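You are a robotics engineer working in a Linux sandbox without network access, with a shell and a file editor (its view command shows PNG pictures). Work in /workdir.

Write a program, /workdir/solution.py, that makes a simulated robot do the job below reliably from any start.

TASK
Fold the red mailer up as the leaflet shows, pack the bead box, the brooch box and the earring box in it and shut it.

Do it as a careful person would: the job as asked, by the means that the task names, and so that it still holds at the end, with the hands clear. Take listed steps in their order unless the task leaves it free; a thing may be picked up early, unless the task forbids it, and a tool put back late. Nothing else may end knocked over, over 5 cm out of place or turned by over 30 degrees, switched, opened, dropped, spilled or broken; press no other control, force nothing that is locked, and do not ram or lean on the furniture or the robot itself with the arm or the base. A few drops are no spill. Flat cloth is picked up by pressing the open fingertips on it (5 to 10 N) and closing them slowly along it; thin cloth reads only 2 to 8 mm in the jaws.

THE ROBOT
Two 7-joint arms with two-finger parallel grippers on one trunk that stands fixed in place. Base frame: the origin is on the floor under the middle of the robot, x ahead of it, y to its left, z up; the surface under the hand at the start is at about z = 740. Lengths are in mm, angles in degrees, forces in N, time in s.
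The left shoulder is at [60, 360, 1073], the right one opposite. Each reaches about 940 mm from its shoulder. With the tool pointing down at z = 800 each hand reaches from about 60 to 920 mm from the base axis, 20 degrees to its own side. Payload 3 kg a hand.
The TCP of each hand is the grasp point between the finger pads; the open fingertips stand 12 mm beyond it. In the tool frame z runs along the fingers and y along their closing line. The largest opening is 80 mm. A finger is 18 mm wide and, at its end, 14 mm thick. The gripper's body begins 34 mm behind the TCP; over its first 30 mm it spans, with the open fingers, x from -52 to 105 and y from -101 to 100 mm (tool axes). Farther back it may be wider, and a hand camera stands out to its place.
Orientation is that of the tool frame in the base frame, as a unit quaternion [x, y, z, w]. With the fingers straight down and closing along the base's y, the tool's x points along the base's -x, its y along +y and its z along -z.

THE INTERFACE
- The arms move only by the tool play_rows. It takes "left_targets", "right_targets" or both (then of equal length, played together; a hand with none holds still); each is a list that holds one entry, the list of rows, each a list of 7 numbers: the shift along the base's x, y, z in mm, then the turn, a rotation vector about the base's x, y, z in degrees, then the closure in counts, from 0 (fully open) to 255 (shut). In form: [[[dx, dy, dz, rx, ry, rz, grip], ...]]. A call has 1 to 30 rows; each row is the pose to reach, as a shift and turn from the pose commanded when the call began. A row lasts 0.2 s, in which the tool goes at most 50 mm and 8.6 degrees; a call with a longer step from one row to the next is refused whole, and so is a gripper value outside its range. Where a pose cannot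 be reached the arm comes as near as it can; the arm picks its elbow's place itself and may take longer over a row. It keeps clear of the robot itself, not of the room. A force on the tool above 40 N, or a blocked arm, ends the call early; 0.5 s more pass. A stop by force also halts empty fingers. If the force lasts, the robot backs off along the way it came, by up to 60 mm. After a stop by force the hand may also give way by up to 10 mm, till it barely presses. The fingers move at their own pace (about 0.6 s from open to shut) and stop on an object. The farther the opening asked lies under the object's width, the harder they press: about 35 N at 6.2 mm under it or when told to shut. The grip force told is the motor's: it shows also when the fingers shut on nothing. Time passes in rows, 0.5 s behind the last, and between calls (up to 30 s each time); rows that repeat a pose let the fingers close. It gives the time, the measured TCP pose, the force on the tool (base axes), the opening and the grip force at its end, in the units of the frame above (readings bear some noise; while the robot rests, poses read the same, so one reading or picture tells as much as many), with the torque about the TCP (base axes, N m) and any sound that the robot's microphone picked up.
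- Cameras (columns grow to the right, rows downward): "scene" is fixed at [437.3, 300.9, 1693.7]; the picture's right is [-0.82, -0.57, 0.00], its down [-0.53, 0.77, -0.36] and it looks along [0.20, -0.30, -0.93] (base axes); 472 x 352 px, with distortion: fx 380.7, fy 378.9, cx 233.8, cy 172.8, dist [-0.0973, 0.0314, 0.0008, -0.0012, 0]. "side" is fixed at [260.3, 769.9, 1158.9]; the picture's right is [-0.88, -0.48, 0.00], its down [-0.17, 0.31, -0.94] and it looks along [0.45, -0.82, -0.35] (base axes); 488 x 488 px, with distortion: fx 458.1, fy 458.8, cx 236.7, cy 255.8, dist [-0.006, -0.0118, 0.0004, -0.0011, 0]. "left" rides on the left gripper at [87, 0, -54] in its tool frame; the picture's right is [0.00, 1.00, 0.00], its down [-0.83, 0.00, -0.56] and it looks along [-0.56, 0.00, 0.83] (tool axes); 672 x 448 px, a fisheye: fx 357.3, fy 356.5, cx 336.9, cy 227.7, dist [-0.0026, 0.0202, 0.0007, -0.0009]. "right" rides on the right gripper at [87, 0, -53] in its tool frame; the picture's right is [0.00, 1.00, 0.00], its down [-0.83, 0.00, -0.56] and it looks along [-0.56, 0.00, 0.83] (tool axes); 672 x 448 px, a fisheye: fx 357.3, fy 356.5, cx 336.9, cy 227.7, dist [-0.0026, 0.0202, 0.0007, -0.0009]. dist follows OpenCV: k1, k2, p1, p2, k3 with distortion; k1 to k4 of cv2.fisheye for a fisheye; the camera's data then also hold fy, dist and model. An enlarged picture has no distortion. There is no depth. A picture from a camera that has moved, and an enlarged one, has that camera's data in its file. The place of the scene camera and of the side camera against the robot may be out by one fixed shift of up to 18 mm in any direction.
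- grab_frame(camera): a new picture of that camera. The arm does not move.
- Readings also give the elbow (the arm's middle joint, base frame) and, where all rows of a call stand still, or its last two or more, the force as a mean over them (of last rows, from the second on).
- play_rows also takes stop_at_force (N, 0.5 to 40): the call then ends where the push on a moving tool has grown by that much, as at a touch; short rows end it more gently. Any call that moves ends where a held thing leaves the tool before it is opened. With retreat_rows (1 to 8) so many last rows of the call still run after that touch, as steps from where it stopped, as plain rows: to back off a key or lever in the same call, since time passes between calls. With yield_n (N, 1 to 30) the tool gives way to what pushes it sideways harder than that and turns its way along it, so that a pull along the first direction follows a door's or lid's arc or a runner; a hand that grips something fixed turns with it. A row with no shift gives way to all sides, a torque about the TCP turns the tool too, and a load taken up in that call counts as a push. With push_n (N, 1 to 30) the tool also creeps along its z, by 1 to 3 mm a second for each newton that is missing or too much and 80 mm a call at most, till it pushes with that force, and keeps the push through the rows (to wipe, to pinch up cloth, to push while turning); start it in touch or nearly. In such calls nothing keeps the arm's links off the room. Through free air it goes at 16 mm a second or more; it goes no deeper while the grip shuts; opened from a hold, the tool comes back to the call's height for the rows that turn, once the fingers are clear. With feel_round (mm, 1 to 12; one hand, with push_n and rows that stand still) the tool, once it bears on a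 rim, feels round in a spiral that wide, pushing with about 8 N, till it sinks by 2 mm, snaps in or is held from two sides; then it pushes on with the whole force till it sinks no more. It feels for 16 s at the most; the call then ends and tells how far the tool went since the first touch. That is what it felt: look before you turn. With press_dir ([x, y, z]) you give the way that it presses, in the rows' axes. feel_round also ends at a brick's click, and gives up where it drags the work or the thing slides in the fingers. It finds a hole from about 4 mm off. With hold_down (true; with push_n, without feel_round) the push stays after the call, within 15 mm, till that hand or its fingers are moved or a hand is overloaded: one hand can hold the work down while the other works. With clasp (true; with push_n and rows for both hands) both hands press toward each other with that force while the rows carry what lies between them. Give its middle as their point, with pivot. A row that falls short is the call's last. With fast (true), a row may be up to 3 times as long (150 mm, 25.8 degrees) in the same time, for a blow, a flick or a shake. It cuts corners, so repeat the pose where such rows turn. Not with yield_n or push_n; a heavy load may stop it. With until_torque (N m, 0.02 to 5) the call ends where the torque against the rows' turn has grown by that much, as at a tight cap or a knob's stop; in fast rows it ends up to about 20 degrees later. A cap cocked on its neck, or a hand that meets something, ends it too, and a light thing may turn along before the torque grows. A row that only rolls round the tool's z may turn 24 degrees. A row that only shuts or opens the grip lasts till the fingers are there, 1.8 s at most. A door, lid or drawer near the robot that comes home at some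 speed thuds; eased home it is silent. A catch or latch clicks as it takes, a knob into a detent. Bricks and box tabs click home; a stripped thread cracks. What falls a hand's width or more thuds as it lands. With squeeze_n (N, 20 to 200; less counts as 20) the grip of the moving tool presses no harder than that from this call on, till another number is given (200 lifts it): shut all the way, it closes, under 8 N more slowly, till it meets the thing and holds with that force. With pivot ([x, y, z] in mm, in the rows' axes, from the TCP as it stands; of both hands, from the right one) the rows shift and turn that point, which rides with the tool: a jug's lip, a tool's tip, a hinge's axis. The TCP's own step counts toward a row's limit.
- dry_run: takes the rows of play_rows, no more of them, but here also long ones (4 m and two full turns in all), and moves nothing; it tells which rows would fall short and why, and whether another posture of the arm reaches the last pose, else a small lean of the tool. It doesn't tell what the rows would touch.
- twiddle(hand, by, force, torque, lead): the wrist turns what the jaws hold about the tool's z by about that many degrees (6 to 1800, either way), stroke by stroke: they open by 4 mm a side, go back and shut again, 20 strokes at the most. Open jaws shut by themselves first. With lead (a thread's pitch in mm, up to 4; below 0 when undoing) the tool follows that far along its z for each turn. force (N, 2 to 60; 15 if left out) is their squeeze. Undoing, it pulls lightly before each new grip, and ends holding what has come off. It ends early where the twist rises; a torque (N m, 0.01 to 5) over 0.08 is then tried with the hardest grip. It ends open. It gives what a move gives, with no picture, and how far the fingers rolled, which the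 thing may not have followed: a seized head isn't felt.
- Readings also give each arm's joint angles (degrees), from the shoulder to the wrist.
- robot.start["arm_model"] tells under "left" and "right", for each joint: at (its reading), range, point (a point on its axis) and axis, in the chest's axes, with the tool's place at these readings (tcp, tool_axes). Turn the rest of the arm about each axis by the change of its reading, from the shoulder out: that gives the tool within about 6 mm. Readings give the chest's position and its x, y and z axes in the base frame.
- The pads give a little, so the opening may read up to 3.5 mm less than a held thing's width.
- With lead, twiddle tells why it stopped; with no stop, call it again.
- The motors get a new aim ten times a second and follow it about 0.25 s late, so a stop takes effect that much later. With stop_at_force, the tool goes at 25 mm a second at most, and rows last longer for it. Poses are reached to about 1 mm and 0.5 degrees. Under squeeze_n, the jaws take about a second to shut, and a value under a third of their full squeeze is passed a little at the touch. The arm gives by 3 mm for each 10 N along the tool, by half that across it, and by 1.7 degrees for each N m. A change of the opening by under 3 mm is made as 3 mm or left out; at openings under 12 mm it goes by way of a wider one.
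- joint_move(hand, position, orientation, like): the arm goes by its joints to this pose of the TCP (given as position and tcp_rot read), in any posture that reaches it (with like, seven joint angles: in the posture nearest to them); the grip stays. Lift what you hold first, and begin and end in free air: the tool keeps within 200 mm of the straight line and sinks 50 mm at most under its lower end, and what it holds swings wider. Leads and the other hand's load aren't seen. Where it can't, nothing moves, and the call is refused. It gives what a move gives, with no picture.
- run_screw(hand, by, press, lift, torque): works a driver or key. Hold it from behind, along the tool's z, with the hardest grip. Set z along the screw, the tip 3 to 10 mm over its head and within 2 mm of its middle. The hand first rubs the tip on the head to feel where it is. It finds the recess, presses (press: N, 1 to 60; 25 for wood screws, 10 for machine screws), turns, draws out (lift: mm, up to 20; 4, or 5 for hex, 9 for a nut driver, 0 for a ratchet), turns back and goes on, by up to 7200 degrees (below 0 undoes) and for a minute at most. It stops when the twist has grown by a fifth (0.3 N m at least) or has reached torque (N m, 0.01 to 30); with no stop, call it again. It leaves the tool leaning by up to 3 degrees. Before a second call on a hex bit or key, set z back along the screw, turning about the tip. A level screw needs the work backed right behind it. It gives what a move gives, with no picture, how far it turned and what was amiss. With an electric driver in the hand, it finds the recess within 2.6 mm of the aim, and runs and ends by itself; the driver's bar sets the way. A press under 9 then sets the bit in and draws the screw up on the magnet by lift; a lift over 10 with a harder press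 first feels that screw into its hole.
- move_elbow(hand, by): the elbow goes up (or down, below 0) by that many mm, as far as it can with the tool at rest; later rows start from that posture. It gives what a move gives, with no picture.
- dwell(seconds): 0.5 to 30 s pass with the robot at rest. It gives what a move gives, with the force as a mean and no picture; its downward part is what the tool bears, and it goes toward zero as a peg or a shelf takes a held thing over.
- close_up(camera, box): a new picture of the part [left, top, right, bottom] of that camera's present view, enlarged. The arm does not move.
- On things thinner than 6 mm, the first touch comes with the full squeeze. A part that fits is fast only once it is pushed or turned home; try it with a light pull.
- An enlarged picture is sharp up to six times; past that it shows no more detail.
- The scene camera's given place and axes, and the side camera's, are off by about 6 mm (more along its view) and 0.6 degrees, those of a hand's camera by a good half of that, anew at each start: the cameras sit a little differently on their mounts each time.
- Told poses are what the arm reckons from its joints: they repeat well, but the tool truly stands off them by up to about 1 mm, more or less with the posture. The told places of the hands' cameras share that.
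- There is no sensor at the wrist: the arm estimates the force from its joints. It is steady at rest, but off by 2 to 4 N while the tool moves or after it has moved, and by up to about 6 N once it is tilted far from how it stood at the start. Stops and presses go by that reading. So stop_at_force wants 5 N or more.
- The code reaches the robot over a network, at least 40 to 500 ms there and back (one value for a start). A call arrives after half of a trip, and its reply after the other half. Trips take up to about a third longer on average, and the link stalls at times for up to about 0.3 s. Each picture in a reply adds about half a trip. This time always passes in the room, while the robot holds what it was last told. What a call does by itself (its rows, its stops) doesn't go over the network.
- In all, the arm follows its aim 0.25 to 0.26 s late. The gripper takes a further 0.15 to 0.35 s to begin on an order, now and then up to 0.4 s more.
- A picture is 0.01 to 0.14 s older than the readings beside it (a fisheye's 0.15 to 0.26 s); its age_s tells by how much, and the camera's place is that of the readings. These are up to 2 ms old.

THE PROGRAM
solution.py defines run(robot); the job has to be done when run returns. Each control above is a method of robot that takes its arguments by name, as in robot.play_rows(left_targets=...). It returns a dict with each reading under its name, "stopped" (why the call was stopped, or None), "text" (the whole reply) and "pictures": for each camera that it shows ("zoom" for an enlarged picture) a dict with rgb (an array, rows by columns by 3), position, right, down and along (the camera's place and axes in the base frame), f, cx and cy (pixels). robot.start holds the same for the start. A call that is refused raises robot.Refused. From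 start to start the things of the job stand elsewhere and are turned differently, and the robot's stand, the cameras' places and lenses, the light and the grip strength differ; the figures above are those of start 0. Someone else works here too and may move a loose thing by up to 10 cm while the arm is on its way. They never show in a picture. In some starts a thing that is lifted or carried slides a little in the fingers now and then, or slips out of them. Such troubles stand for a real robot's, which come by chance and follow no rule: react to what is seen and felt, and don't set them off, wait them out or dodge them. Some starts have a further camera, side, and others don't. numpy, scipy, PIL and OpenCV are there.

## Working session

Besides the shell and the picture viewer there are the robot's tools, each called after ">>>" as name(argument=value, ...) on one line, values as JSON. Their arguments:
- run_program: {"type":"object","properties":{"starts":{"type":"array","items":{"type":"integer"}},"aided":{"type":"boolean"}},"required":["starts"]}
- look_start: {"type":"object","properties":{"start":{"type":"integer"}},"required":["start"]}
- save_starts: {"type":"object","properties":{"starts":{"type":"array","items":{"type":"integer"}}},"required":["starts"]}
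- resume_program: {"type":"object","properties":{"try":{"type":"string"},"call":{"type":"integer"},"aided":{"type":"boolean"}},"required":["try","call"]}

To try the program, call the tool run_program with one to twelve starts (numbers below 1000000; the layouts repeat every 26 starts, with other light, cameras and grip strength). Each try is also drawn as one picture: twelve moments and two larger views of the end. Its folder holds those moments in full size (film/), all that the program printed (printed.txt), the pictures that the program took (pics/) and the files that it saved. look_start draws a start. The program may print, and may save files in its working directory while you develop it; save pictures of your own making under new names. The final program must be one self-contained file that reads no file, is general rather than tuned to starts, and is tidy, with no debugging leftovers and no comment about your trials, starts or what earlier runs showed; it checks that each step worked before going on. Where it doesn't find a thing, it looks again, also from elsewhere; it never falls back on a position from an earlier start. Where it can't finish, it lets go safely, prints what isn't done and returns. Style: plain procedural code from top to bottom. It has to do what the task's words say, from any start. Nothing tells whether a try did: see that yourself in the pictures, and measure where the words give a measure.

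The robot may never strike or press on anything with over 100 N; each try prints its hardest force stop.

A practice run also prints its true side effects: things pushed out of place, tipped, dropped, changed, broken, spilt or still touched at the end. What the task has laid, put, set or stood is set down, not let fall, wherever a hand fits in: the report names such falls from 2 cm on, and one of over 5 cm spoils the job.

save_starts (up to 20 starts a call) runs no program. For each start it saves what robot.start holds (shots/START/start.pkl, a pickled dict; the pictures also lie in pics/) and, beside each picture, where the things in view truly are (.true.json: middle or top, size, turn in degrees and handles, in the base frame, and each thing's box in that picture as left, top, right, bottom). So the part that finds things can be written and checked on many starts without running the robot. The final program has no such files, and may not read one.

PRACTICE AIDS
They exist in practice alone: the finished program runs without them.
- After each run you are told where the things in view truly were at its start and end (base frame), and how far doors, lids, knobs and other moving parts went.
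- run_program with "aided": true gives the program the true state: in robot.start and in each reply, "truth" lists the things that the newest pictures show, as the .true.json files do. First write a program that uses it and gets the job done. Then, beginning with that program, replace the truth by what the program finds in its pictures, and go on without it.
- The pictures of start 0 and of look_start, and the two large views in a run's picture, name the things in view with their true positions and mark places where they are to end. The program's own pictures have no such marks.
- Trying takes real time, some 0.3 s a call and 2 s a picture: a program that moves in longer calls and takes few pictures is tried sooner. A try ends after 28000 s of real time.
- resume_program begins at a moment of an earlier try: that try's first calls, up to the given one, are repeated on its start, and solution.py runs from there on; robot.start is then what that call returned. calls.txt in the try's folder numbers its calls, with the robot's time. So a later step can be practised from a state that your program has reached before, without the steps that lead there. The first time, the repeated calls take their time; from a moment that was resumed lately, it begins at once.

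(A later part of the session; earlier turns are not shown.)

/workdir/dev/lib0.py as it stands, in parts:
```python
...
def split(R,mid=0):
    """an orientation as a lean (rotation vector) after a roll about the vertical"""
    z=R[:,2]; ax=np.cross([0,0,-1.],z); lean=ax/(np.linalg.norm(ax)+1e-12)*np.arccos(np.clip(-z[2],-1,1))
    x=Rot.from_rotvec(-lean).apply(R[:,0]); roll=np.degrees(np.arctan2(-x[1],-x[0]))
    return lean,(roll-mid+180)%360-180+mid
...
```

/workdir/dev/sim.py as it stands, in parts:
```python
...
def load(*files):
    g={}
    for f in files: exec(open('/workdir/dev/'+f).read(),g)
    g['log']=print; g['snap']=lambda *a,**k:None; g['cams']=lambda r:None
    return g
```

```bash
cd /workdir; for r in 104 105 106 109 116 118 119 121 122 125 126 127; do echo "=== $r"; grep -E "^[0-9]+ |TROUBLE|!|VISION|GUARD|REFUSED|wall [0-9]|  z |cloth" runs/036_start$r/log.txt | grep -v "click" | sed -E 's/mounts.*//' | awk '/^[0-9]+ /{printf "%s%s ", $1, $NF; next}{print "\n" $0}' | grep -v '^$' | cut -c1-250; done
```

```text
=== 104
wall 136
0t0 
  z 740.3 at [ 597. -166.  -78.] work [ 565. -185.  -95.] 
1t46 2t178 3t325 4t401 
  ! c197 t480 astride<squeeze_wall stopped in row 4 (right hand): the held thing left the tool; the commanded pose is now the measured one
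5t539 6t641 7t641 8t679 9t715 10t750 
  TROUBLE the right wing does not stay in
  TROUBLE the right wing does not stay in
GUARD
cpu 57 wall 2356
=== 105
wall 90
0t0 
  z 740.7 at [ 610. -169. -139.] work [ 555. -160.  -92.] 
1t50 
  cloth lifted [-92.4, 260.8, 85.9] F[2, -7, -4] w2.5 g21
  ! c59 t146 carry_to_workplace<g stopped in row 7 (left hand): the held thing left the tool; the commanded pose is now the measured one
  TROUBLE the hand lost what it held
GUARD
cpu 20 wall 539
=== 106
wall 139
0t0 
  z 740.6 at [ 618. -208. -133.] work [ 560. -245.  -95.] 
1t48 2t181 3t324 4t401 
  ! c200 t493 let_go<build_side_wall left hand out of reach, approached as far as the arm can: row 2 (row 2: the arm would meet the other arm; short by 5.0 mm and 0.0 degrees)
  ! c201 t496 hold_back_upright<build_side_wall left hand out of reach, approached as far as the arm can: row 9 (row 9: the arm would meet the other arm; short by 4.0 mm and 7.0 degrees)
  ! c202 t497 hold_back_upright<build_side_wall left hand out of reach, approached as far as the arm can: row 1 (row 1: the arm would meet the other arm; short by 5.0 mm and 7.0 degrees)
  ! c203 t498 hold_back_upright<build_side_wall left hand out of reach, approached as far as the arm can: row 1 (row 1: the arm would meet the other arm; short by 5.0 mm and 7.0 degrees)
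  ! c204 t499 hold_back_upright<build_side_wall left hand out of reach, approached as far as the arm can: row 1 (row 1: the arm would meet the other arm; short by 5.0 mm and 7.0 degrees)
  ! c205 t500 hold_back_upright<build_side_wall left hand out of reach, approached as far as the arm can: row 1 (row 1: the arm would meet the other arm; short by 5.0 mm and 7.0 degrees)
  TROUBLE a pose is out of reach
  ! c209 t504 back_off<recover left hand out of reach, approached as far as the arm can: row 1 (row 1: the arm would meet the other arm; short by 11.0 mm and 0.0 degrees)
  ! c210 t505 back_off<recover left hand out of reach, approached as far as the arm can: row 1 (row 1: the arm would meet the other arm; short by 11.0 mm and 0.0 degrees)
  ! c211 t506 back_off<recover left hand out of reach, approached as far as the arm can: row 1 (row 1: the arm would meet the other arm; short by 11.0 mm and 0.0 degrees)
  ! c212 t508 back_off<recover left hand out of reach, approached as far as the arm can: row 1 (row 1: the arm would meet the other arm; short by 11.0 mm and 0.0 degrees)
  ! c213 t509 back_off<recover left hand out of reach, approached as far as the arm can: row 1 (row 1: the arm would meet the other arm; short by 11.0 mm and 0.0 degrees)
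  ! c214 t510 travel<back_off left hand out of reach, approached as far as the arm can: row 1 (row 1: the arm would meet the other arm; short by 34.0 mm and 0.0 degrees)
  ! c215 t511 travel<back_off left hand out of reach, approached as far as the arm can: row 1 (row 1: the arm would meet the other arm; short by 34.0 mm and 0.0 degrees)
  VISION WRONG
  ! c252 t582 let_go<build_side_wall left hand out of reach, approached as far as the arm can: row 2 (row 2: the arm would meet the other arm; short by 5.0 mm and 0.0 degrees)
  ! c253 t584 hold_back_upright<build_side_wall left hand out of reach, approached as far as the arm can: row 9 (row 9: the arm would meet the other arm; short by 3.0 mm and 6.0 degrees)
  ! c254 t586 hold_back_upright<build_side_wall left hand out of reach, approached as far as the arm can: row 1 (row 1: the arm would meet the other arm; short by 4.0 mm and 7.0 degrees)
  ! c255 t587 hold_back_upright<build_side_wall left hand out of reach, approached as far as the arm can: row 1 (row 1: the arm would meet the other arm; short by 4.0 mm and 6.0 degrees)
  ! c256 t588 hold_back_upright<build_side_wall left hand out of reach, approached as far as the arm can: row 1 (row 1: the arm would meet the other arm; short by 4.0 mm and 6.0 degrees)
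  ! c257 t589 hold_back_upright<build_side_wall left hand out of reach, approached as far as the arm can: row 1 (row 1: the arm would meet the other arm; short by 4.0 mm and 6.0 degrees)
  TROUBLE a pose is out of reach
  ! c261 t593 back_off<recover left hand out of reach, approached as far as the arm can: row 1 (row 1: the arm would meet the other arm; short by 11.0 mm and 0.0 degrees)
  ! c262 t594 back_off<recover left hand out of reach, approached as far as the arm can: row 1 (row 1: the arm would meet the other arm; short by 11.0 mm and 0.0 degrees)
  ! c263 t595 back_off<recover left hand out of reach, approached as far as the arm can: row 1 (row 1: the arm would meet the other arm; short by 11.0 mm and 0.0 degrees)
  ! c264 t596 back_off<recover left hand out of reach, approached as far as the arm can: row 1 (row 1: the arm would meet the other arm; short by 11.0 mm and 0.0 degrees)
  ! c265 t598 back_off<recover left hand out of reach, approached as far as the arm can: row 1 (row 1: the arm would meet the other arm; short by 11.0 mm and 0.0 degrees)
  ! c266 t598 travel<back_off left hand out of reach, approached as far as the arm can: row 1 (row 1: the arm would meet the other arm; short by 34.0 mm and 0.0 degrees)
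  ! c267 t600 travel<back_off left hand out of reach, approached as far as the arm can: row 1 (row 1: the arm would meet the other arm; short by 34.0 mm and 0.0 degrees)
  ! c268 t600 travel<back_off left hand out of reach, approached as far as the arm can: row 1 (row 1: the arm would meet the other arm; short by 43.0 mm and 2.0 degrees)
5t729 
  ! c367 t796 astride<squeeze_wall stopped in row 4 (left hand): the held thing left the tool; the commanded pose is now the measured one
6t845 7t845 
  ! c405 t872 set_box_in<g left hand out of reach, approached as far as the arm can: row 4 (row 4: the arm is stretched; short by 11.0 mm and 0.0 degrees)
  ! c407 t875 set_box_in<g left hand out of reach, approached as far as the arm can: row 1 (row 1: the arm is stretched; short by 4.0 mm and 0.0 degrees)
  ! c408 t876 set_box_in<g left hand out of reach, approached as far as the arm can: row 2 (row 2: the arm is stretched; short by 5.0 mm and 0.0 degrees)
  ! c409 t877 set_box_in<g left hand out of reach, approached as far as the arm can: row 2 (row 2: the arm is stretched; short by 4.0 mm and 0.0 degrees)
  ! c410 t878 set_box_in<g left hand out of reach, approached as far as the arm can: row 3 (row 3: the arm is stretched; short by 4.0 mm and 0.0 degrees)
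  ! c411 t880 set_box_in<g left hand out of reach, approached as far as the arm can: row 2 (row 2: the arm is stretched; short by 5.0 mm and 0.0 degrees)
  TROUBLE a pose is out of reach
  ! c441 t947 set_box_in<g left hand out of reach, approached as far as the arm can: row 1 (row 1: the arm is stretched; short by 4.0 mm and 0.0 degrees)
  ! c442 t948 set_box_in<g left hand out of reach, approached as far as the arm can: row 2 (row 2: the arm is stretched; short by 4.0 mm and 0.0 degrees)
  ! c443 t949 set_box_in<g left hand out of reach, approached as far as the arm can: row 2 (row 2: the arm is stretched; short by 4.0 mm and 0.0 degrees)
  ! c444 t950 set_box_in<g left hand out of reach, approached as far as the arm can: row 4 (row 4: the arm is stretched; short by 4.0 mm and 0.0 degrees)
  ! c447 t957 set_box_in<g left hand out of reach, approached as far as the arm can: row 1 (row 1: the arm is stretched; short by 11.0 mm and 0.0 degrees)
  ! c450 t961 travel<photograph left hand out of reach, approached as far as the arm can: row 2 (row 2: the arm is stretched; short by 20.0 mm and 0.0 degrees)
8t967 
GUARD
cpu 57 wall 2317
=== 109
wall 62
0t0 
  z 740.9 at [ 635. -174. -131.] work [ 565. -185.  -95.] 
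1t49 
  ! c55 t129 lift_cloth<lift_cloth stopped in row 14 (right hand): the force on the tool passed its limit at 40 N (the readings are from after the stop); the commanded pose is now the measured one
  TROUBLE the right hand met something
GUARD
cpu 20 wall 427
=== 116
wall 90
0t0 
  z 740.8 at [ 619. -258.  -82.] work [ 535. -265.  -92.] 
1t47 2t184 3t333 
  ! c138 t349 travel<photograph left hand out of reach, approached as far as the arm can: row 21 (row 21: the arm would meet the other arm; short by 9.0 mm and 10.0 degrees)
  ! c139 t350 travel<photograph left hand out of reach, approached as far as the arm can: row 1 (row 1: the arm would meet the other arm; short by 6.0 mm and 6.0 degrees)
  ! c140 t351 travel<photograph left hand out of reach, approached as far as the arm can: row 1 (row 1: the arm would meet the other arm; short by 6.0 mm and 6.0 degrees)
  ! c141 t352 travel<photograph left hand out of reach, approached as far as the arm can: row 1 (row 1: the arm would meet the other arm; short by 6.0 mm and 6.0 degrees)
  ! c142 t353 travel<photograph left hand out of reach, approached as far as the arm can: row 1 (row 1: the arm would meet the other arm; short by 6.0 mm and 6.0 degrees)
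  ! c159 t408 travel<photograph left hand out of reach, approached as far as the arm can: row 24 (row 24: the arm would meet the other arm; short by 4.0 mm and 5.0 degrees)
  ! c160 t409 travel<photograph left hand out of reach, approached as far as the arm can: row 1 (row 1: the arm would meet the other arm; short by 5.0 mm and 6.0 degrees)
  ! c161 t410 travel<photograph left hand out of reach, approached as far as the arm can: row 1 (row 1: the arm would meet the other arm; short by 5.0 mm and 6.0 degrees)
  ! c162 t411 travel<photograph left hand out of reach, approached as far as the arm can: row 1 (row 1: the arm would meet the other arm; short by 5.0 mm and 6.0 degrees)
  ! c163 t412 travel<photograph left hand out of reach, approached as far as the arm can: row 1 (row 1: the arm would meet the other arm; short by 5.0 mm and 6.0 degrees)
4t420 
  ! c214 t519 hold_back_upright<build_side_wall left hand out of reach, approached as far as the arm can: row 9 (row 9: the arm would meet the other arm; short by 5.0 mm and 8.0 degrees)
  ! c215 t520 hold_back_upright<build_side_wall left hand out of reach, approached as far as the arm can: row 1 (row 1: the arm would meet the other arm; short by 3.0 mm and 5.0 degrees)
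  ! c216 t521 hold_back_upright<build_side_wall left hand out of reach, approached as far as the arm can: row 1 (row 1: the arm would meet the other arm; short by 3.0 mm and 5.0 degrees)
  ! c217 t522 hold_back_upright<build_side_wall left hand out of reach, approached as far as the arm can: row 1 (row 1: the arm would meet the other arm; short by 3.0 mm and 5.0 degrees)
  ! c218 t524 hold_back_upright<build_side_wall left hand out of reach, approached as far as the arm can: row 1 (row 1: the arm would meet the other arm; short by 3.0 mm and 5.0 degrees)
  TROUBLE a pose is out of reach
5t648 6t761 7t761 8t800 9t837 10t872 
  ! c403 t909 crease_tuck<g left hand out of reach, approached as far as the arm can: row 23 (row 23: joint 5 at its end (1 is at the shoulder); short by 4.0 mm and 4.0 degrees)
  ! c404 t910 crease_tuck<g left hand out of reach, approached as far as the arm can: row 2 (row 2: joint 5 at its end (1 is at the shoulder); short by 5.0 mm and 3.0 degrees)
  ! c407 t917 crease_tuck<g left hand out of reach, approached as far as the arm can: row 2 (row 2: joint 5 at its end (1 is at the shoulder); short by 3.0 mm and 4.0 degrees)
  ! c408 t918 crease_tuck<g left hand out of reach, approached as far as the arm can: row 2 (row 2: joint 5 at its end (1 is at the shoulder); short by 2.0 mm and 3.0 degrees)
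  ! c409 t920 crease_tuck<g left hand out of reach, approached as far as the arm can: row 2 (row 2: joint 5 at its end (1 is at the shoulder); short by 2.0 mm and 3.0 degrees)
GUARD
cpu 53 wall 2343
=== 118
wall 138
0t0 
  z 739.7 at [ 621. -247. -104.] work [ 565. -185.  -95.] 
1t48 2t178 3t320 4t395 
  ! c200 t488 let_go<build_side_wall left hand out of reach, approached as far as the arm can: row 2 (row 2: the arm would meet the other arm; short by 5.0 mm and 0.0 degrees)
  ! c201 t492 hold_back_upright<build_side_wall left hand out of reach, approached as far as the arm can: row 9 (row 9: the arm would meet the other arm; short by 6.0 mm and 9.0 degrees)
  ! c202 t493 hold_back_upright<build_side_wall left hand out of reach, approached as far as the arm can: row 1 (row 1: the arm would meet the other arm; short by 4.0 mm and 6.0 degrees)
  ! c203 t494 hold_back_upright<build_side_wall left hand out of reach, approached as far as the arm can: row 1 (row 1: the arm would meet the other arm; short by 4.0 mm and 6.0 degrees)
  ! c204 t495 hold_back_upright<build_side_wall left hand out of reach, approached as far as the arm can: row 1 (row 1: the arm would meet the other arm; short by 4.0 mm and 6.0 degrees)
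  ! c205 t496 hold_back_upright<build_side_wall left hand out of reach, approached as far as the arm can: row 1 (row 1: the arm would meet the other arm; short by 4.0 mm and 6.0 degrees)
  TROUBLE a pose is out of reach
  ! c209 t500 back_off<recover left hand out of reach, approached as far as the arm can: row 1 (row 1: the arm would meet the other arm; short by 11.0 mm and 0.0 degrees)
  ! c210 t502 back_off<recover left hand out of reach, approached as far as the arm can: row 1 (row 1: the arm would meet the other arm; short by 11.0 mm and 0.0 degrees)
  ! c211 t503 back_off<recover left hand out of reach, approached as far as the arm can: row 1 (row 1: the arm would meet the other arm; short by 11.0 mm and 0.0 degrees)
  ! c212 t504 back_off<recover left hand out of reach, approached as far as the arm can: row 1 (row 1: the arm would meet the other arm; short by 11.0 mm and 0.0 degrees)
  ! c213 t505 back_off<recover left hand out of reach, approached as far as the arm can: row 1 (row 1: the arm would meet the other arm; short by 11.0 mm and 0.0 degrees)
  ! c214 t506 travel<back_off left hand out of reach, approached as far as the arm can: row 1 (row 1: the arm would meet the other arm; short by 35.0 mm and 0.0 degrees)
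  ! c215 t507 travel<back_off left hand out of reach, approached as far as the arm can: row 1 (row 1: the arm would meet the other arm; short by 35.0 mm and 0.0 degrees)
  ! c216 t508 travel<back_off left hand out of reach, approached as far as the arm can: row 1 (row 1: the arm would meet the other arm; short by 43.0 mm and 2.0 degrees)
  ! c254 t580 hold_back_upright<build_side_wall left hand out of reach, approached as far as the arm can: row 9 (row 9: the arm would meet the other arm; short by 4.0 mm and 7.0 degrees)
  ! c255 t581 hold_back_upright<build_side_wall left hand out of reach, approached as far as the arm can: row 1 (row 1: the arm would meet the other arm; short by 5.0 mm and 7.0 degrees)
  ! c256 t582 hold_back_upright<build_side_wall left hand out of reach, approached as far as the arm can: row 1 (row 1: the arm would meet the other arm; short by 5.0 mm and 7.0 degrees)
  ! c257 t583 hold_back_upright<build_side_wall left hand out of reach, approached as far as the arm can: row 1 (row 1: the arm would meet the other arm; short by 5.0 mm and 7.0 degrees)
  ! c258 t584 hold_back_upright<build_side_wall left hand out of reach, approached as far as the arm can: row 1 (row 1: the arm would meet the other arm; short by 5.0 mm and 7.0 degrees)
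  TROUBLE a pose is out of reach
  VISION WRONG
  ! c300 t662 hold_back_upright<build_side_wall left hand out of reach, approached as far as the arm can: row 9 (row 9: the arm would meet the other arm; short by 4.0 mm and 7.0 degrees)
  ! c301 t663 hold_back_upright<build_side_wall left hand out of reach, approached as far as the arm can: row 1 (row 1: the arm would meet the other arm; short by 4.0 mm and 7.0 degrees)
  ! c302 t664 hold_back_upright<build_side_wall left hand out of reach, approached as far as the arm can: row 1 (row 1: the arm would meet the other arm; short by 4.0 mm and 7.0 degrees)
  ! c303 t665 hold_back_upright<build_side_wall left hand out of reach, approached as far as the arm can: row 1 (row 1: the arm would meet the other arm; short by 4.0 mm and 7.0 degrees)
  ! c304 t666 hold_back_upright<build_side_wall left hand out of reach, approached as far as the arm can: row 1 (row 1: the arm would meet the other arm; short by 4.0 mm and 7.0 degrees)
  TROUBLE a pose is out of reach
GUARD
cpu 43 wall 1592
=== 119
wall 90
0t0 
  z 740.9 at [ 539. -204.  -79.] work [ 555. -230.  -92.] 
1t47 2t176 3t319 4t396 
  ! c199 t487 let_go<build_side_wall left hand out of reach, approached as far as the arm can: row 2 (row 2: the arm would meet the other arm; short by 5.0 mm and 0.0 degrees)
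  ! c200 t490 hold_back_upright<build_side_wall left hand out of reach, approached as far as the arm can: row 9 (row 9: the arm would meet the other arm; short by 4.0 mm and 6.0 degrees)
  ! c201 t491 hold_back_upright<build_side_wall left hand out of reach, approached as far as the arm can: row 1 (row 1: the arm would meet the other arm; short by 4.0 mm and 7.0 degrees)
  ! c202 t492 hold_back_upright<build_side_wall left hand out of reach, approached as far as the arm can: row 1 (row 1: the arm would meet the other arm; short by 4.0 mm and 7.0 degrees)
  ! c203 t493 hold_back_upright<build_side_wall left hand out of reach, approached as far as the arm can: row 1 (row 1: the arm would meet the other arm; short by 4.0 mm and 7.0 degrees)
  ! c204 t494 hold_back_upright<build_side_wall left hand out of reach, approached as far as the arm can: row 1 (row 1: the arm would meet the other arm; short by 4.0 mm and 7.0 degrees)
  TROUBLE a pose is out of reach
  ! c208 t498 back_off<recover left hand out of reach, approached as far as the arm can: row 1 (row 1: the arm would meet the other arm; short by 10.0 mm and 0.0 degrees)
  ! c209 t499 back_off<recover left hand out of reach, approached as far as the arm can: row 1 (row 1: the arm would meet the other arm; short by 11.0 mm and 0.0 degrees)
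  ! c210 t501 back_off<recover left hand out of reach, approached as far as the arm can: row 1 (row 1: the arm would meet the other arm; short by 11.0 mm and 0.0 degrees)
  ! c211 t502 back_off<recover left hand out of reach, approached as far as the arm can: row 1 (row 1: the arm would meet the other arm; short by 11.0 mm and 0.0 degrees)
  ! c212 t503 back_off<recover left hand out of reach, approached as far as the arm can: row 1 (row 1: the arm would meet the other arm; short by 11.0 mm and 0.0 degrees)
  ! c213 t504 travel<back_off left hand out of reach, approached as far as the arm can: row 1 (row 1: the arm would meet the other arm; short by 34.0 mm and 0.0 degrees)
  ! c214 t505 travel<back_off left hand out of reach, approached as far as the arm can: row 1 (row 1: the arm would meet the other arm; short by 34.0 mm and 0.0 degrees)
  ! c215 t506 travel<back_off left hand out of reach, approached as far as the arm can: row 1 (row 1: the arm would meet the other arm; short by 43.0 mm and 2.0 degrees)
  ! c250 t578 astride<squeeze_wall stopped in row 3 (right hand): the held thing left the tool; the commanded pose is now the measured one
  ! c258 t591 hold_back_upright<build_side_wall left hand out of reach, approached as far as the arm can: row 9 (row 9: the arm would meet the other arm; short by 3.0 mm and 6.0 degrees)
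  ! c259 t592 hold_back_upright<build_side_wall left hand out of reach, approached as far as the arm can: row 1 (row 1: the arm would meet the other arm; short by 4.0 mm and 6.0 degrees)
  ! c260 t593 hold_back_upright<build_side_wall left hand out of reach, approached as far as the arm can: row 1 (row 1: the arm would meet the other arm; short by 4.0 mm and 6.0 degrees)
  ! c261 t594 hold_back_upright<build_side_wall left hand out of reach, approached as far as the arm can: row 1 (row 1: the arm would meet the other arm; short by 4.0 mm and 6.0 degrees)
  ! c262 t595 hold_back_upright<build_side_wall left hand out of reach, approached as far as the arm can: row 1 (row 1: the arm would meet the other arm; short by 4.0 mm and 6.0 degrees)
  TROUBLE a pose is out of reach
  ! c266 t600 back_off<recover left hand out of reach, approached as far as the arm can: row 1 (row 1: the arm would meet the other arm; short by 11.0 mm and 0.0 degrees)
  ! c267 t601 back_off<recover left hand out of reach, approached as far as the arm can: row 1 (row 1: the arm would meet the other arm; short by 11.0 mm and 0.0 degrees)
  ! c268 t602 back_off<recover left hand out of reach, approached as far as the arm can: row 1 (row 1: the arm would meet the other arm; short by 10.0 mm and 0.0 degrees)
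  ! c269 t604 back_off<recover left hand out of reach, approached as far as the arm can: row 1 (row 1: the arm would meet the other arm; short by 11.0 mm and 0.0 degrees)
  ! c270 t604 back_off<recover left hand out of reach, approached as far as the arm can: row 1 (row 1: the arm would meet the other arm; short by 11.0 mm and 0.0 degrees)
  ! c271 t605 travel<back_off left hand out of reach, approached as far as the arm can: row 1 (row 1: the arm would meet the other arm; short by 33.0 mm and 0.0 degrees)
  ! c272 t606 travel<back_off left hand out of reach, approached as far as the arm can: row 1 (row 1: the arm would meet the other arm; short by 33.0 mm and 0.0 degrees)
  ! c273 t607 travel<back_off left hand out of reach, approached as far as the arm can: row 1 (row 1: the arm would meet the other arm; short by 42.0 mm and 2.0 degrees)
  ! c315 t689 hold_back_upright<build_side_wall left hand out of reach, approached as far as the arm can: row 9 (row 9: the arm would meet the other arm; short by 4.0 mm and 7.0 degrees)
  ! c316 t690 hold_back_upright<build_side_wall left hand out of reach, approached as far as the arm can: row 1 (row 1: the arm would meet the other arm; short by 4.0 mm and 7.0 degrees)
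  ! c317 t691 hold_back_upright<build_side_wall left hand out of reach, approached as far as the arm can: row 1 (row 1: the arm would meet the other arm; short by 4.0 mm and 7.0 degrees)
  ! c318 t692 hold_back_upright<build_side_wall left hand out of reach, approached as far as the arm can: row 1 (row 1: the arm would meet the other arm; short by 4.0 mm and 7.0 degrees)
  ! c319 t693 hold_back_upright<build_side_wall left hand out of reach, approached as far as the arm can: row 1 (row 1: the arm would meet the other arm; short by 4.0 mm and 7.0 degrees)
  TROUBLE a pose is out of reach
GUARD
cpu 42 wall 1633
=== 121
wall 62
0t0 
  z 740.5 at [ 632. -197. -109.] work [ 565. -185.  -95.] 
1t47 
  TROUBLE the front wall is not in the jaws
GUARD
cpu 21 wall 285
=== 122
wall 62
0t0 
  z 739.7 at [ 510. -101. -127.] work [555. -90. -98.] 
1t45 2t169 3t310 4t384 5t509 6t606 7t634 8t668 9t704 10t763 
  ! c393 t880 travel<fold_wing the right wrist leant on something, up to 46 N hardest press of base, trunk or arm so far: 45 N stopped in row 27 (right hand): the arm was blocked (hand on something outside); the commanded pose is n
  TROUBLE the right hand met something
  ! c395 t881 back_off<recover hardest press of base, trunk or arm so far: 45 N
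  ! c396 t883 jaws<back_off hardest press of base, trunk or arm so far: 45 N
  ! c397 t885 back_off<recover the right wrist leant on something, up to 37 N hardest press of base, trunk or arm so far: 45 N stopped in row 4 (right hand): the arm was blocked (hand on something outside); the commanded pose is no
  TROUBLE in recover the right hand met something
  ! c398 t885 back_off<recover the right wrist leant on something, up to 33 N hardest press of base, trunk or arm so far: 45 N stopped in row 1 (right hand): the arm was blocked; the commanded pose is now the measured one
  TROUBLE in recover the right hand met something
  ! c399 t886 back_off<recover hardest press of base, trunk or arm so far: 45 N
  ! c400 t888 jaws<back_off hardest press of base, trunk or arm so far: 45 N
  ! c401 t890 back_off<recover the right wrist leant on something, up to 41 N hardest press of base, trunk or arm so far: 45 N stopped in row 3 (right hand): the arm was blocked (hand on something outside); the commanded pose is no
  TROUBLE in recover the right hand met something
  ! c402 t890 back_off<run hardest press of base, trunk or arm so far: 45 N
  ! c403 t891 jaws<back_off hardest press of base, trunk or arm so far: 45 N
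  ! c404 t894 back_off<run the right wrist leant on something, up to 37 N hardest press of base, trunk or arm so far: 45 N stopped in row 4 (right hand): the arm was blocked (hand on something outside); the commanded pose is no
cpu 44 wall 2131
=== 125
wall 90
0t0 
  z 740.1 at [ 651. -263. -107.] work [ 560. -240.  -92.] 
1t47 2t180 3t327 4t403 5t535 6t646 7t646 8t685 9t720 10t754 
cpu 50 wall 2265
=== 126
wall 131
0t0 
  z 740.4 at [ 600. -194. -125.] work [ 575. -235.  -95.] 
1t45 2t169 3t301 4t371 5t490 6t572 7t572 
  TROUBLE the bead box is no longer where it was
  TROUBLE the bead box is not seen in the mailer
  TROUBLE the bead box is not seen in the mailer
GUARD
cpu 57 wall 1631
=== 127
wall 63
0t0 
  z 739.8 at [ 585. -267. -100.] work [ 565. -185.  -95.] 
1t44 2t170 3t308 4t382 
  ! c192 t460 astride<squeeze_wall stopped in row 4 (right hand): the held thing left the tool; the commanded pose is now the measured one
  ! c194 t462 astride<squeeze_wall stopped in row 3 (right hand): the held thing left the tool; the commanded pose is now the measured one
5t511 
  ! c254 t576 astride<squeeze_wall stopped in row 4 (left hand): the held thing left the tool; the commanded pose is now the measured one
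6t626 7t626 8t661 9t694 10t730 
  TROUBLE the lid does not stay shut
  TROUBLE the lid does not stay shut
GUARD
cpu 52 wall 2290
```

```bash
cd /workdir; ls runs/036_start118/film runs/036_start118/pics | grep -v json | tr '\n' ' '; sed -n 196,206p runs/036_start118/calls.txt; python - <<'EOF'
import json,glob
f=sorted(glob.glob('/workdir/runs/036_start118/pics/*zoom.json'))[5]; print(json.load(open(f)).keys())
EOF
grep -B3 -A12 "^4 build" runs/036_start118/log.txt | cut -c1-160; ls dev
```

```text
runs/036_start118/film: 00_0s.png 01_27s.png 02_69s.png 03_96s.png 04_125s.png 05_158s.png 06_223s.png 07_282s.png 08_354s.png 09_448s.png 10_556s.png 11_667s.png  runs/036_start118/pics: 000_left.png 000_right.png 000_scene.png 000_side.png 002_left.png 005_right.png 015_left.png 017_left.png 021_right.png 024_right.png 026_right.png 027_scene.png 028_zoom.png 036_left.png 037_zoom.png 053_zoom.png 064_zoom.png 067_right.png 068_zoom.png 086_zoom.png 093_right.png 094_zoom.png 102_right.png 103_zoom.png 117_zoom.png 119_right.png 120_zoom.png 130_zoom.png 132_right.png 133_zoom.png 150_zoom.png 153_right.png 154_zoom.png 164_left.png 165_zoom.png 182_zoom.png 184_left.png 185_zoom.png 191_right.png 192_zoom.png 206_zoom.png 208_right.png 209_zoom.png 214_zoom.png 227_zoom.png 243_zoom.png 261_left.png 265_right.png 267_zoom.png 269_right.png 270_zoom.png 285_zoom.png 299_zoom.png 310_left.png 313_right.png 315_zoom.png 318_right.png 319_zoom.png 333_zoom.png 348_zoom.png 349_zoom.png 196 482.5 s play_rows
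197 483.9 s play_rows
198 485.3 s play_rows
199 486.8 s play_rows
200 488.2 s play_rows
201 492.2 s play_rows
202 493.1 s play_rows
203 494.1 s play_rows
204 495.1 s play_rows
205 496.0 s play_rows
206 496.3 s close_up
dict_keys(['position', 'right', 'down', 'along', 'f', 'cx', 'cy', 'age_s'])
  fold_ears c148 t380 M-0.5,1.6,-0.2 Lfe=80 Lbe=79 Rfe=77 Rbe=79
  look l Lfe,Lbe c152 t387 M-0.3,1.6,-0.2 F=74 B=76 Lfe=80 Rfe=77 Rbe=79
       saw 0.93 err 0.3,-0.7,-0.0 
4 build_side_wall (1,) c155 t395
  look r  c158 t401 M-0.6,0.6,0.0 Lfe=80 Lbe=79 Rfe=77 Rbe=79
       saw 0.90 err 0.6,-1.0,0.1 
  raise_flap c170 t436 M-0.8,0.9,0.0 F=90 B=76 Lfe=80 Lbe=79 Ro=46
  look r Ro c174 t443 M-0.8,0.9,0.1 F=90 B=76 Lfe=80 Lbe=79 Rfe=86 Rbe=79
       saw 0.87 err -1.4,0.5,0.4 
  nudge_back_wall c177 t453 M0.9,-0.6,-0.4 F=90 B=85 Lfe=80 Lbe=79 Rfe=86 Rbe=80
  roll_flap c189 t473 M0.4,-0.2,-0.2 F=90 B=83 Lfe=80 Lbe=79 Rfe=90 Rbe=90 Ro=90 Rt=90 Ri=53
  ! c200 t488 let_go<build_side_wall left hand out of reach, approached as far as the arm can: row 2 (row 2: the arm would meet the other arm; short by 5.0 mm a
  ! c201 t492 hold_back_upright<build_side_wall left hand out of reach, approached as far as the arm can: row 9 (row 9: the arm would meet the other arm; short 
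  ! c202 t493 hold_back_upright<build_side_wall left hand out of reach, approached as far as the arm can: row 1 (row 1: the arm would meet the other arm; short 
  ! c203 t494 hold_back_upright<build_side_wall left hand out of reach, approached as far as the arm can: row 1 (row 1: the arm would meet the other arm; short 
  ! c204 t495 hold_back_upright<build_side_wall left hand out of reach, approached as far as the arm can: row 1 (row 1: the arm would meet the other arm; short 
A.pkl
B.pkl
b1.py
b2.py
b3.py
b4.py
b5.py
b6.py
bik.py
d1.py
d2.py
d3.out
d3.py
d4.py
d5.py
e1.py
e10.py
e11.py
e12.py
e13.py
e14.py
e15.py
e16.py
e17.py
e18.py
e19.py
e2.py
e20.py
e3.py
e4.py
e5.py
e6.py
e7.py
e8.py
e9.py
ed.py
el.py
env.py
go.sh
kin.py
l1.py
l10.py
l11.py
l2.py
l2a.txt
l3.py
l4.py
l4b.py
l5.py
l6.py
l7.py
l8.py
l9.py
last.sh
lib0.py
lib1.py
loc.out
loc.py
m1.py
m2.py
mir.py
mk.py
mk.sh
o1.txt
o2.txt
p2_pin.bak
p4_pin.bak
q1.py
q2.py
q3.py
q4.py
q5.py
rec.pkl
rec.py
rec2.pkl
s1.py
s2.py
s3.py
scan.pkl
scan.py
scan2.py
sim.py
st1.pkl
st10.pkl
st2.pkl
st3.pkl
st4.pkl
st5.pkl
st6.pkl
st7.pkl
st8.pkl
st9.pkl
st9b.pkl
st_failed.pkl
st_shut.pkl
t.py
t1.py
t2.py
t3.py
t4.py
t5.py
t6.py
top.py
top2.py
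u1.py
u1_good026.py
vt.py
vt1.py
vt10.py
vt11.py
vt2.py
vt3.py
vt4.py
vt5.py
vt6.py
vt7.py
vt8.py
vt9.py
vu.py
vu1.py
vu2.py
vu3.py
w0.py
w1.py
w2.py
w3.py
w4.py
```

View /workdir/runs/036_start118/film.png

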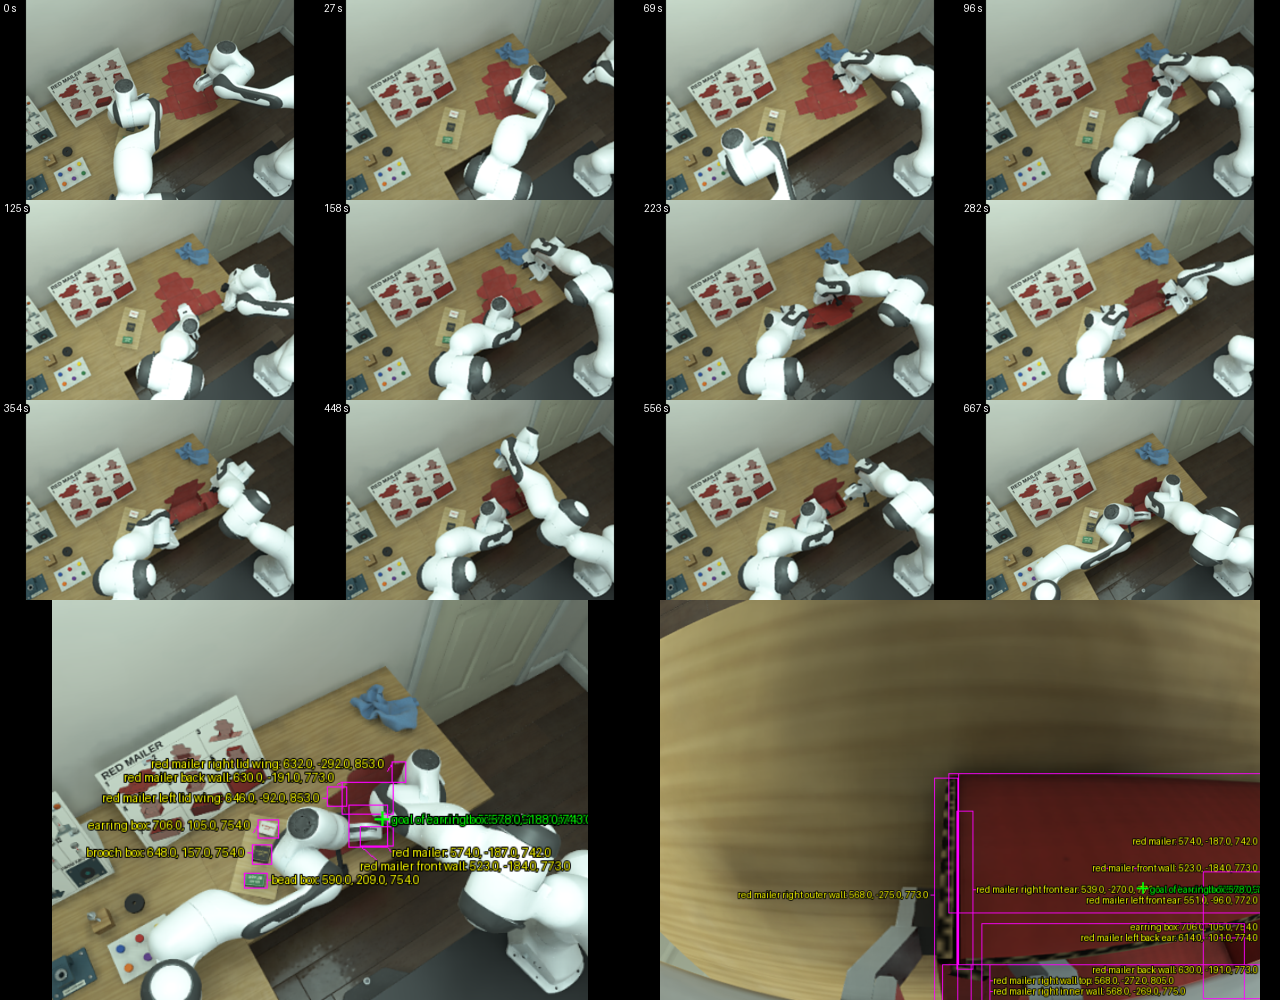

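```bash
cd /workdir; python - <<'EOF'
import cv2,numpy as np,glob
def z(r,k):
    return cv2.resize(cv2.imread(f'runs/036_start{r}/{k}.png'),(500,420))
I=[z(118,'pics/227_zoom'),z(118,'pics/243_zoom'),z(118,'film/11_667s'),z(119,'film/'+sorted(glob.glob('runs/036_start119/film/*'))[-1].split('/')[-1][:-4]),z(122,'film/'+sorted(glob.glob('runs/036_start122/film/*'))[-1].split('/')[-1][:-4]),z(105,'film/'+sorted(glob.glob('runs/036_start105/film/*'))[-1].split('/')[-1][:-4])]
cv2.imwrite('v/a.png',np.vstack([np.hstack(I[:3]),np.hstack(I[3:])]))
EOF
cat runs/036_start121/log.txt | cut -c1-200; tail -22 runs/036_start126/log.txt | cut -c1-200;  tail -28 runs/036_start127/log.txt | cut -c1-220; tail -32 runs/036_start104/log.txt | cut -c1-200
```

```text
wall 62
0 find_blank () c0 t0
  boxes be:q1.00,1.0,-1.0,0 br:q0.97,0.6,-1.2,-1 ea:q1.00,0.7,-1.6,0
  blank c20 t47 M-0.6,0.9,-0.0 
  z 740.5 at [ 632. -197. -109.] work [ 565. -185.  -95.] mounts [-0.4, -0.4, -0.8, 0.1, 0.1, -0.3, -1.4, 1.7, -1.6, -0.2, 0.2, -0.1]
1 start_folding () c22 t47
  press right load 27 unl -2 n3 [49.2, 61.8, 7.5] F[4, -7, 21] w77.0 g1
  look l  c30 t76 M-0.9,1.9,-0.1 
       saw 0.92 err 0.5,-1.7,0.1 
  pry_front_up c44 t103 M-1.1,2.9,-0.2 
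  TROUBLE the front wall is not in the jaws
  trouble c49 t110 M-1.1,3.0,-0.3 
GUARD
  end c50 t110 M-1.1,3.0,-0.3 
cpu 21 wall 285
  boxes ea:q1.00,0.3,-0.1,1
  boxes ea:q1.00,-0.2,1.0,0 br:q0.73,-0.2,1.0,-0
  boxes ea:q0.89,1.5,-0.0,-1
  boxes ea:q1.00,1.4,1.4,1
  boxes ea:q0.95,0.3,-0.7,1
  area 405.0 be:[-346.8, -55.4, 13.6]y33 ea:[-394.4, 67.8, 13.6]y23 br:[-356.9, -1.0, 13.6]y28 M0.3,-0.8,-0.1 F=90 B=89 Lfe=89 Lbe=89 Lo=90 Lt=90 Li=90
  TROUBLE the bead box is not seen in the mailer
  trouble c302 t637 M0.3,-0.8,-0.1 F=90 B=89 Lfe=89 Lbe=89 Lo=90 Lt=90 Li=90
  recover
  look lr F,B,lid,tuck c315 t656 M0.2,-1.4,0.3 Rfe=89 Ro=90 Rt=91 Ri=89
       saw 0.91 err -0.3,1.2,-0.3 Rt=85/91 Ri=95/89
  boxes ea:q1.00,0.5,-0.1,0
  boxes ea:q1.00,-0.3,0.9,1 br:q0.70,-0.2,0.8,0
  boxes ea:q0.89,1.0,-0.0,-0
  boxes ea:q1.00,0.8,1.6,1
  boxes ea:q0.98,0.5,-0.6,0
  area 414.0 be:[-346.7, -55.2, 13.6]y33 ea:[-394.3, 67.9, 13.6]y23 br:[-356.8, -0.9, 13.6]y28 M0.4,-0.6,-0.0 F=90 B=89 Lfe=89 Lbe=89 Lo=90 Lt=90 Li=90
  TROUBLE the bead box is not seen in the mailer
  trouble c328 t684 M0.4,-0.6,-0.0 F=90 B=89 Lfe=89 Lbe=89 Lo=90 Lt=90 Li=90
GUARD
  end c329 t684 M0.4,-0.6,-0.0 F=90 B=89 Lfe=89 Lbe=89 Lo=90 Lt=90 Li=90
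cpu 57 wall 1631
  crease_tuck c356 t773 M0.5,0.2,0.1 F=90 B=89 tuck=44 Rfe=89 Rbe=89 Ro=90 Rt=90 Ri=89
  fold_wing c364 t802 M0.8,-0.0,-0.4 F=90 Lbe=89 Lo=90 Lt=90 Li=90 Lw=93 Rfe=89 Rbe=89 Ro=90 Rt=89 Ri=90
  look l tuck,Lw c369 t810 M0.8,-0.1,-0.4 F=90 B=90 Lfe=89 Li=90 Rfe=89 Rbe=89 Ro=90 Rt=89 Ri=90
       saw 0.84 err 0.2,0.1,0.2 Li=95/90 Rt=85/89 Ri=95/90
  press left load 28 unl 3 n3 [-80.5, 0.6, 74.5] F[-2, -4, 31] w56.1 g0
  look r lid c381 t836 M-0.2,0.2,-0.1 F=90 B=90 tuck=44 Lfe=90 Lbe=90 Lo=90 Lt=94 Li=85 Lw=93 Rt=89
       saw 0.86 err -0.9,0.0,-0.1 Lt=85/94 Li=95/85 Lw=97/93 Rt=85/89
  fold_wing c388 t870 M0.9,1.3,1.0 F=90 B=90 Lfe=90 Lbe=90 Lo=90 Lt=94 Li=85 Lw=93 Rt=89 Rw=99
  look r Rw c393 t878 M1.1,1.3,0.8 F=90 B=90 tuck=44 Lfe=90 Lbe=90 Lo=90 Lt=94 Li=85 Lw=93 Rw=99
       saw 0.84 err -0.9,0.1,0.0 Lt=85/94 Li=95/85 Lw=102/93
  lead_tuck_in c409 t904 M0.8,-0.3,-0.4 F=89 lid=82 tuck=97 Lfe=89 Lo=90 Lt=94 Li=85 Lw=93 Rfe=89 Rt=88 Rw=99
  press_lid_home c414 t912 M1.4,1.4,-0.4 F=89 lid=90 tuck=90 Lfe=89 Lbe=90 Lo=90 Lt=94 Li=85 Lw=93 Rt=88 Rw=99
  look r lid c419 t922 M1.5,1.7,-0.4 Lfe=89 Lbe=90 Lo=90 Lt=94 Li=85 Lw=93 Rfe=89 Ro=90 Rt=88 Rw=99
       saw 0.87 err -1.1,-0.2,0.5 Lt=85/94 Li=95/85 Lw=102/93
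  TROUBLE the lid does not stay shut
  trouble c420 t927 M1.1,0.2,-0.5 Lfe=89 Lo=90 Lt=94 Li=85 Lw=93 Rfe=89 Ro=90 Rt=88 Ri=91 Rw=99
  recover
  look lr F,B,lid,tuck c436 t952 M1.0,0.4,-0.5 Rfe=89 Ro=90 Rt=88 Ri=91
       saw 0.92 err -0.2,-0.6,0.5 Ri=95/91
  press_lid_home c441 t968 M0.2,0.4,-0.5 F=89 B=91 lid=90 tuck=90 Lfe=89 Lt=94 Lw=93 Rfe=89 Rt=88 Ri=91 Rw=99
  look r lid c446 t974 M0.2,0.4,-0.5 Lfe=89 Lbe=90 Lo=90 Lt=94 Li=85 Lw=93 Rfe=89 Ro=90 Rt=88 Rw=99
       saw 0.87 err -1.4,0.1,0.5 Lt=85/94 Li=95/85 Lw=102/93
  TROUBLE the lid does not stay shut
  trouble c447 t979 M1.4,-0.1,-0.5 Lfe=89 Lo=90 Lt=94 Li=85 Lw=93 Rfe=89 Ro=90 Rt=88 Ri=91 Rw=99
  recover
GUARD
  end c461 t1001 M1.4,-0.1,0.0 F=89 B=91 lid=90 tuck=90 Lt=94 Rfe=89 Rbe=90 Ro=90 Rt=88 Ri=91 Rw=99
cpu 52 wall 2290
10 shut_mailer () c336 t750
  look l  c339 t754 M1.3,-0.7,-0.1 Lfe=89 Lt=90 Rfe=89 Rbe=89 Ro=90 Rt=90 Ri=89
       saw 0.91 err 0.2,0.8,0.2 Lt=85/90 Rt=85/90 Ri=95/89
  look l  c346 t769 M-0.6,-0.1,0.0 F=90 B=89 Lfe=89 Li=89 Rfe=89 Rbe=89 Ro=90 Rt=90 Ri=89
       saw 0.84 err 0.7,0.6,0.5 Li=95/89 Rt=85/90 Ri=95/89
  crease_tuck c354 t796 M-0.7,-0.6,-0.5 F=90 B=90 tuck=44 Rfe=89 Rbe=89 Ro=90 Rt=90 Ri=89
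  fold_wing c362 t826 M-0.6,-0.9,-0.4 F=90 Lbe=89 Lo=90 Lt=90 Li=90 Lw=98 Rfe=89 Rbe=89 Ro=90 Rt=90 Ri=90
  look l tuck,Lw c367 t834 M-0.7,-0.9,-0.3 F=90 B=90 Lfe=89 Li=90 Rfe=89 Rbe=89 Ro=90 Rt=90 Ri=90
       saw 0.84 err 0.9,0.5,0.2 Li=95/90 Rt=85/90 Ri=95/90
  press left load 28 unl 1 n3 [-80.7, 0.3, 73.8] F[-4, -3, 26] w56.7 g0
  look r lid c379 t861 M-0.6,-0.5,-0.1 F=90 B=90 tuck=44 Lfe=90 Lbe=90 Lo=90 Lt=94 Li=85 Lw=98 Rt=90
       saw 0.84 err -1.3,0.8,-0.1 Lt=85/94 Li=95/85 Rt=85/90
  fold_wing c386 t895 M-2.0,3.5,3.6 F=90 B=90 Lfe=90 Lbe=90 Lo=90 Lt=95 Li=85 Lw=125 Rt=89 Rw=47
  look r Rw c391 t904 M-2.1,3.8,3.7 F=90 B=90 tuck=43 Lfe=90 Lbe=90 Lo=90 Lt=95 Li=85 Lw=121 Rt=89
       saw 0.82 err -1.2,0.7,-0.0 Lt=85/95 Li=95/85 Lw=98/121 Rt=85/89
  TROUBLE the right wing does not stay in
  trouble c391 t904 M1.2,-0.7,0.0 F=90 B=90 tuck=43 Lfe=90 Lbe=90 Lo=90 Lt=95 Li=85 Lw=121 Rt=89
  recover
  look lr F,B,lid,tuck c404 t933 M4.0,0.2,-1.0 Rfe=89 Ro=90 Rt=89 Ri=90 Rw=47
       saw 0.92 err 0.4,1.1,-0.5 Rt=85/89 Ri=95/90
  press left load 28 unl 2 n3 [-81.4, 0.4, 74.0] F[0, -2, 26] w55.9 g0
  look r lid c412 t951 M-0.3,-0.5,0.0 F=90 B=90 tuck=43 Lfe=90 Lbe=90 Lo=90 Lt=94 Li=85 Lw=98 Rt=89
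       saw 0.81 err -1.1,0.6,-0.1 B=86/90 lid=6/-0 Lt=85/94 Li=95/85 Rt=85/89
  fold_wing c419 t985 M-2.8,6.5,5.3 F=90 B=90 Lfe=90 Lbe=90 Lo=90 Lt=95 Li=85 Lw=129 Rt=89 Rw=50
  look r Rw c424 t993 M-2.5,6.5,5.3 F=90 B=90 tuck=43 Lfe=90 Lbe=90 Lo=90 Lt=95 Li=85 Lw=125 Rt=89
       saw 0.84 err -0.8,1.2,-0.1 B=85/90 lid=7/0 Lt=85/95 Li=95/85 Lw=99/125 Rt=85/89
  TROUBLE the right wing does not stay in
  trouble c424 t993 M0.8,-1.2,0.1 F=90 B=90 tuck=43 Lfe=90 Lbe=90 Lo=90 Lt=95 Li=85 Lw=125 Rt=89
  recover
GUARD
  end c428 t1000 M3.1,-0.9,-0.7 F=90 B=90 tuck=43 Lfe=89 Lbe=89 Lo=90 Lt=95 Li=85 Lw=107 Rt=89
cpu 57 wall 2356
```

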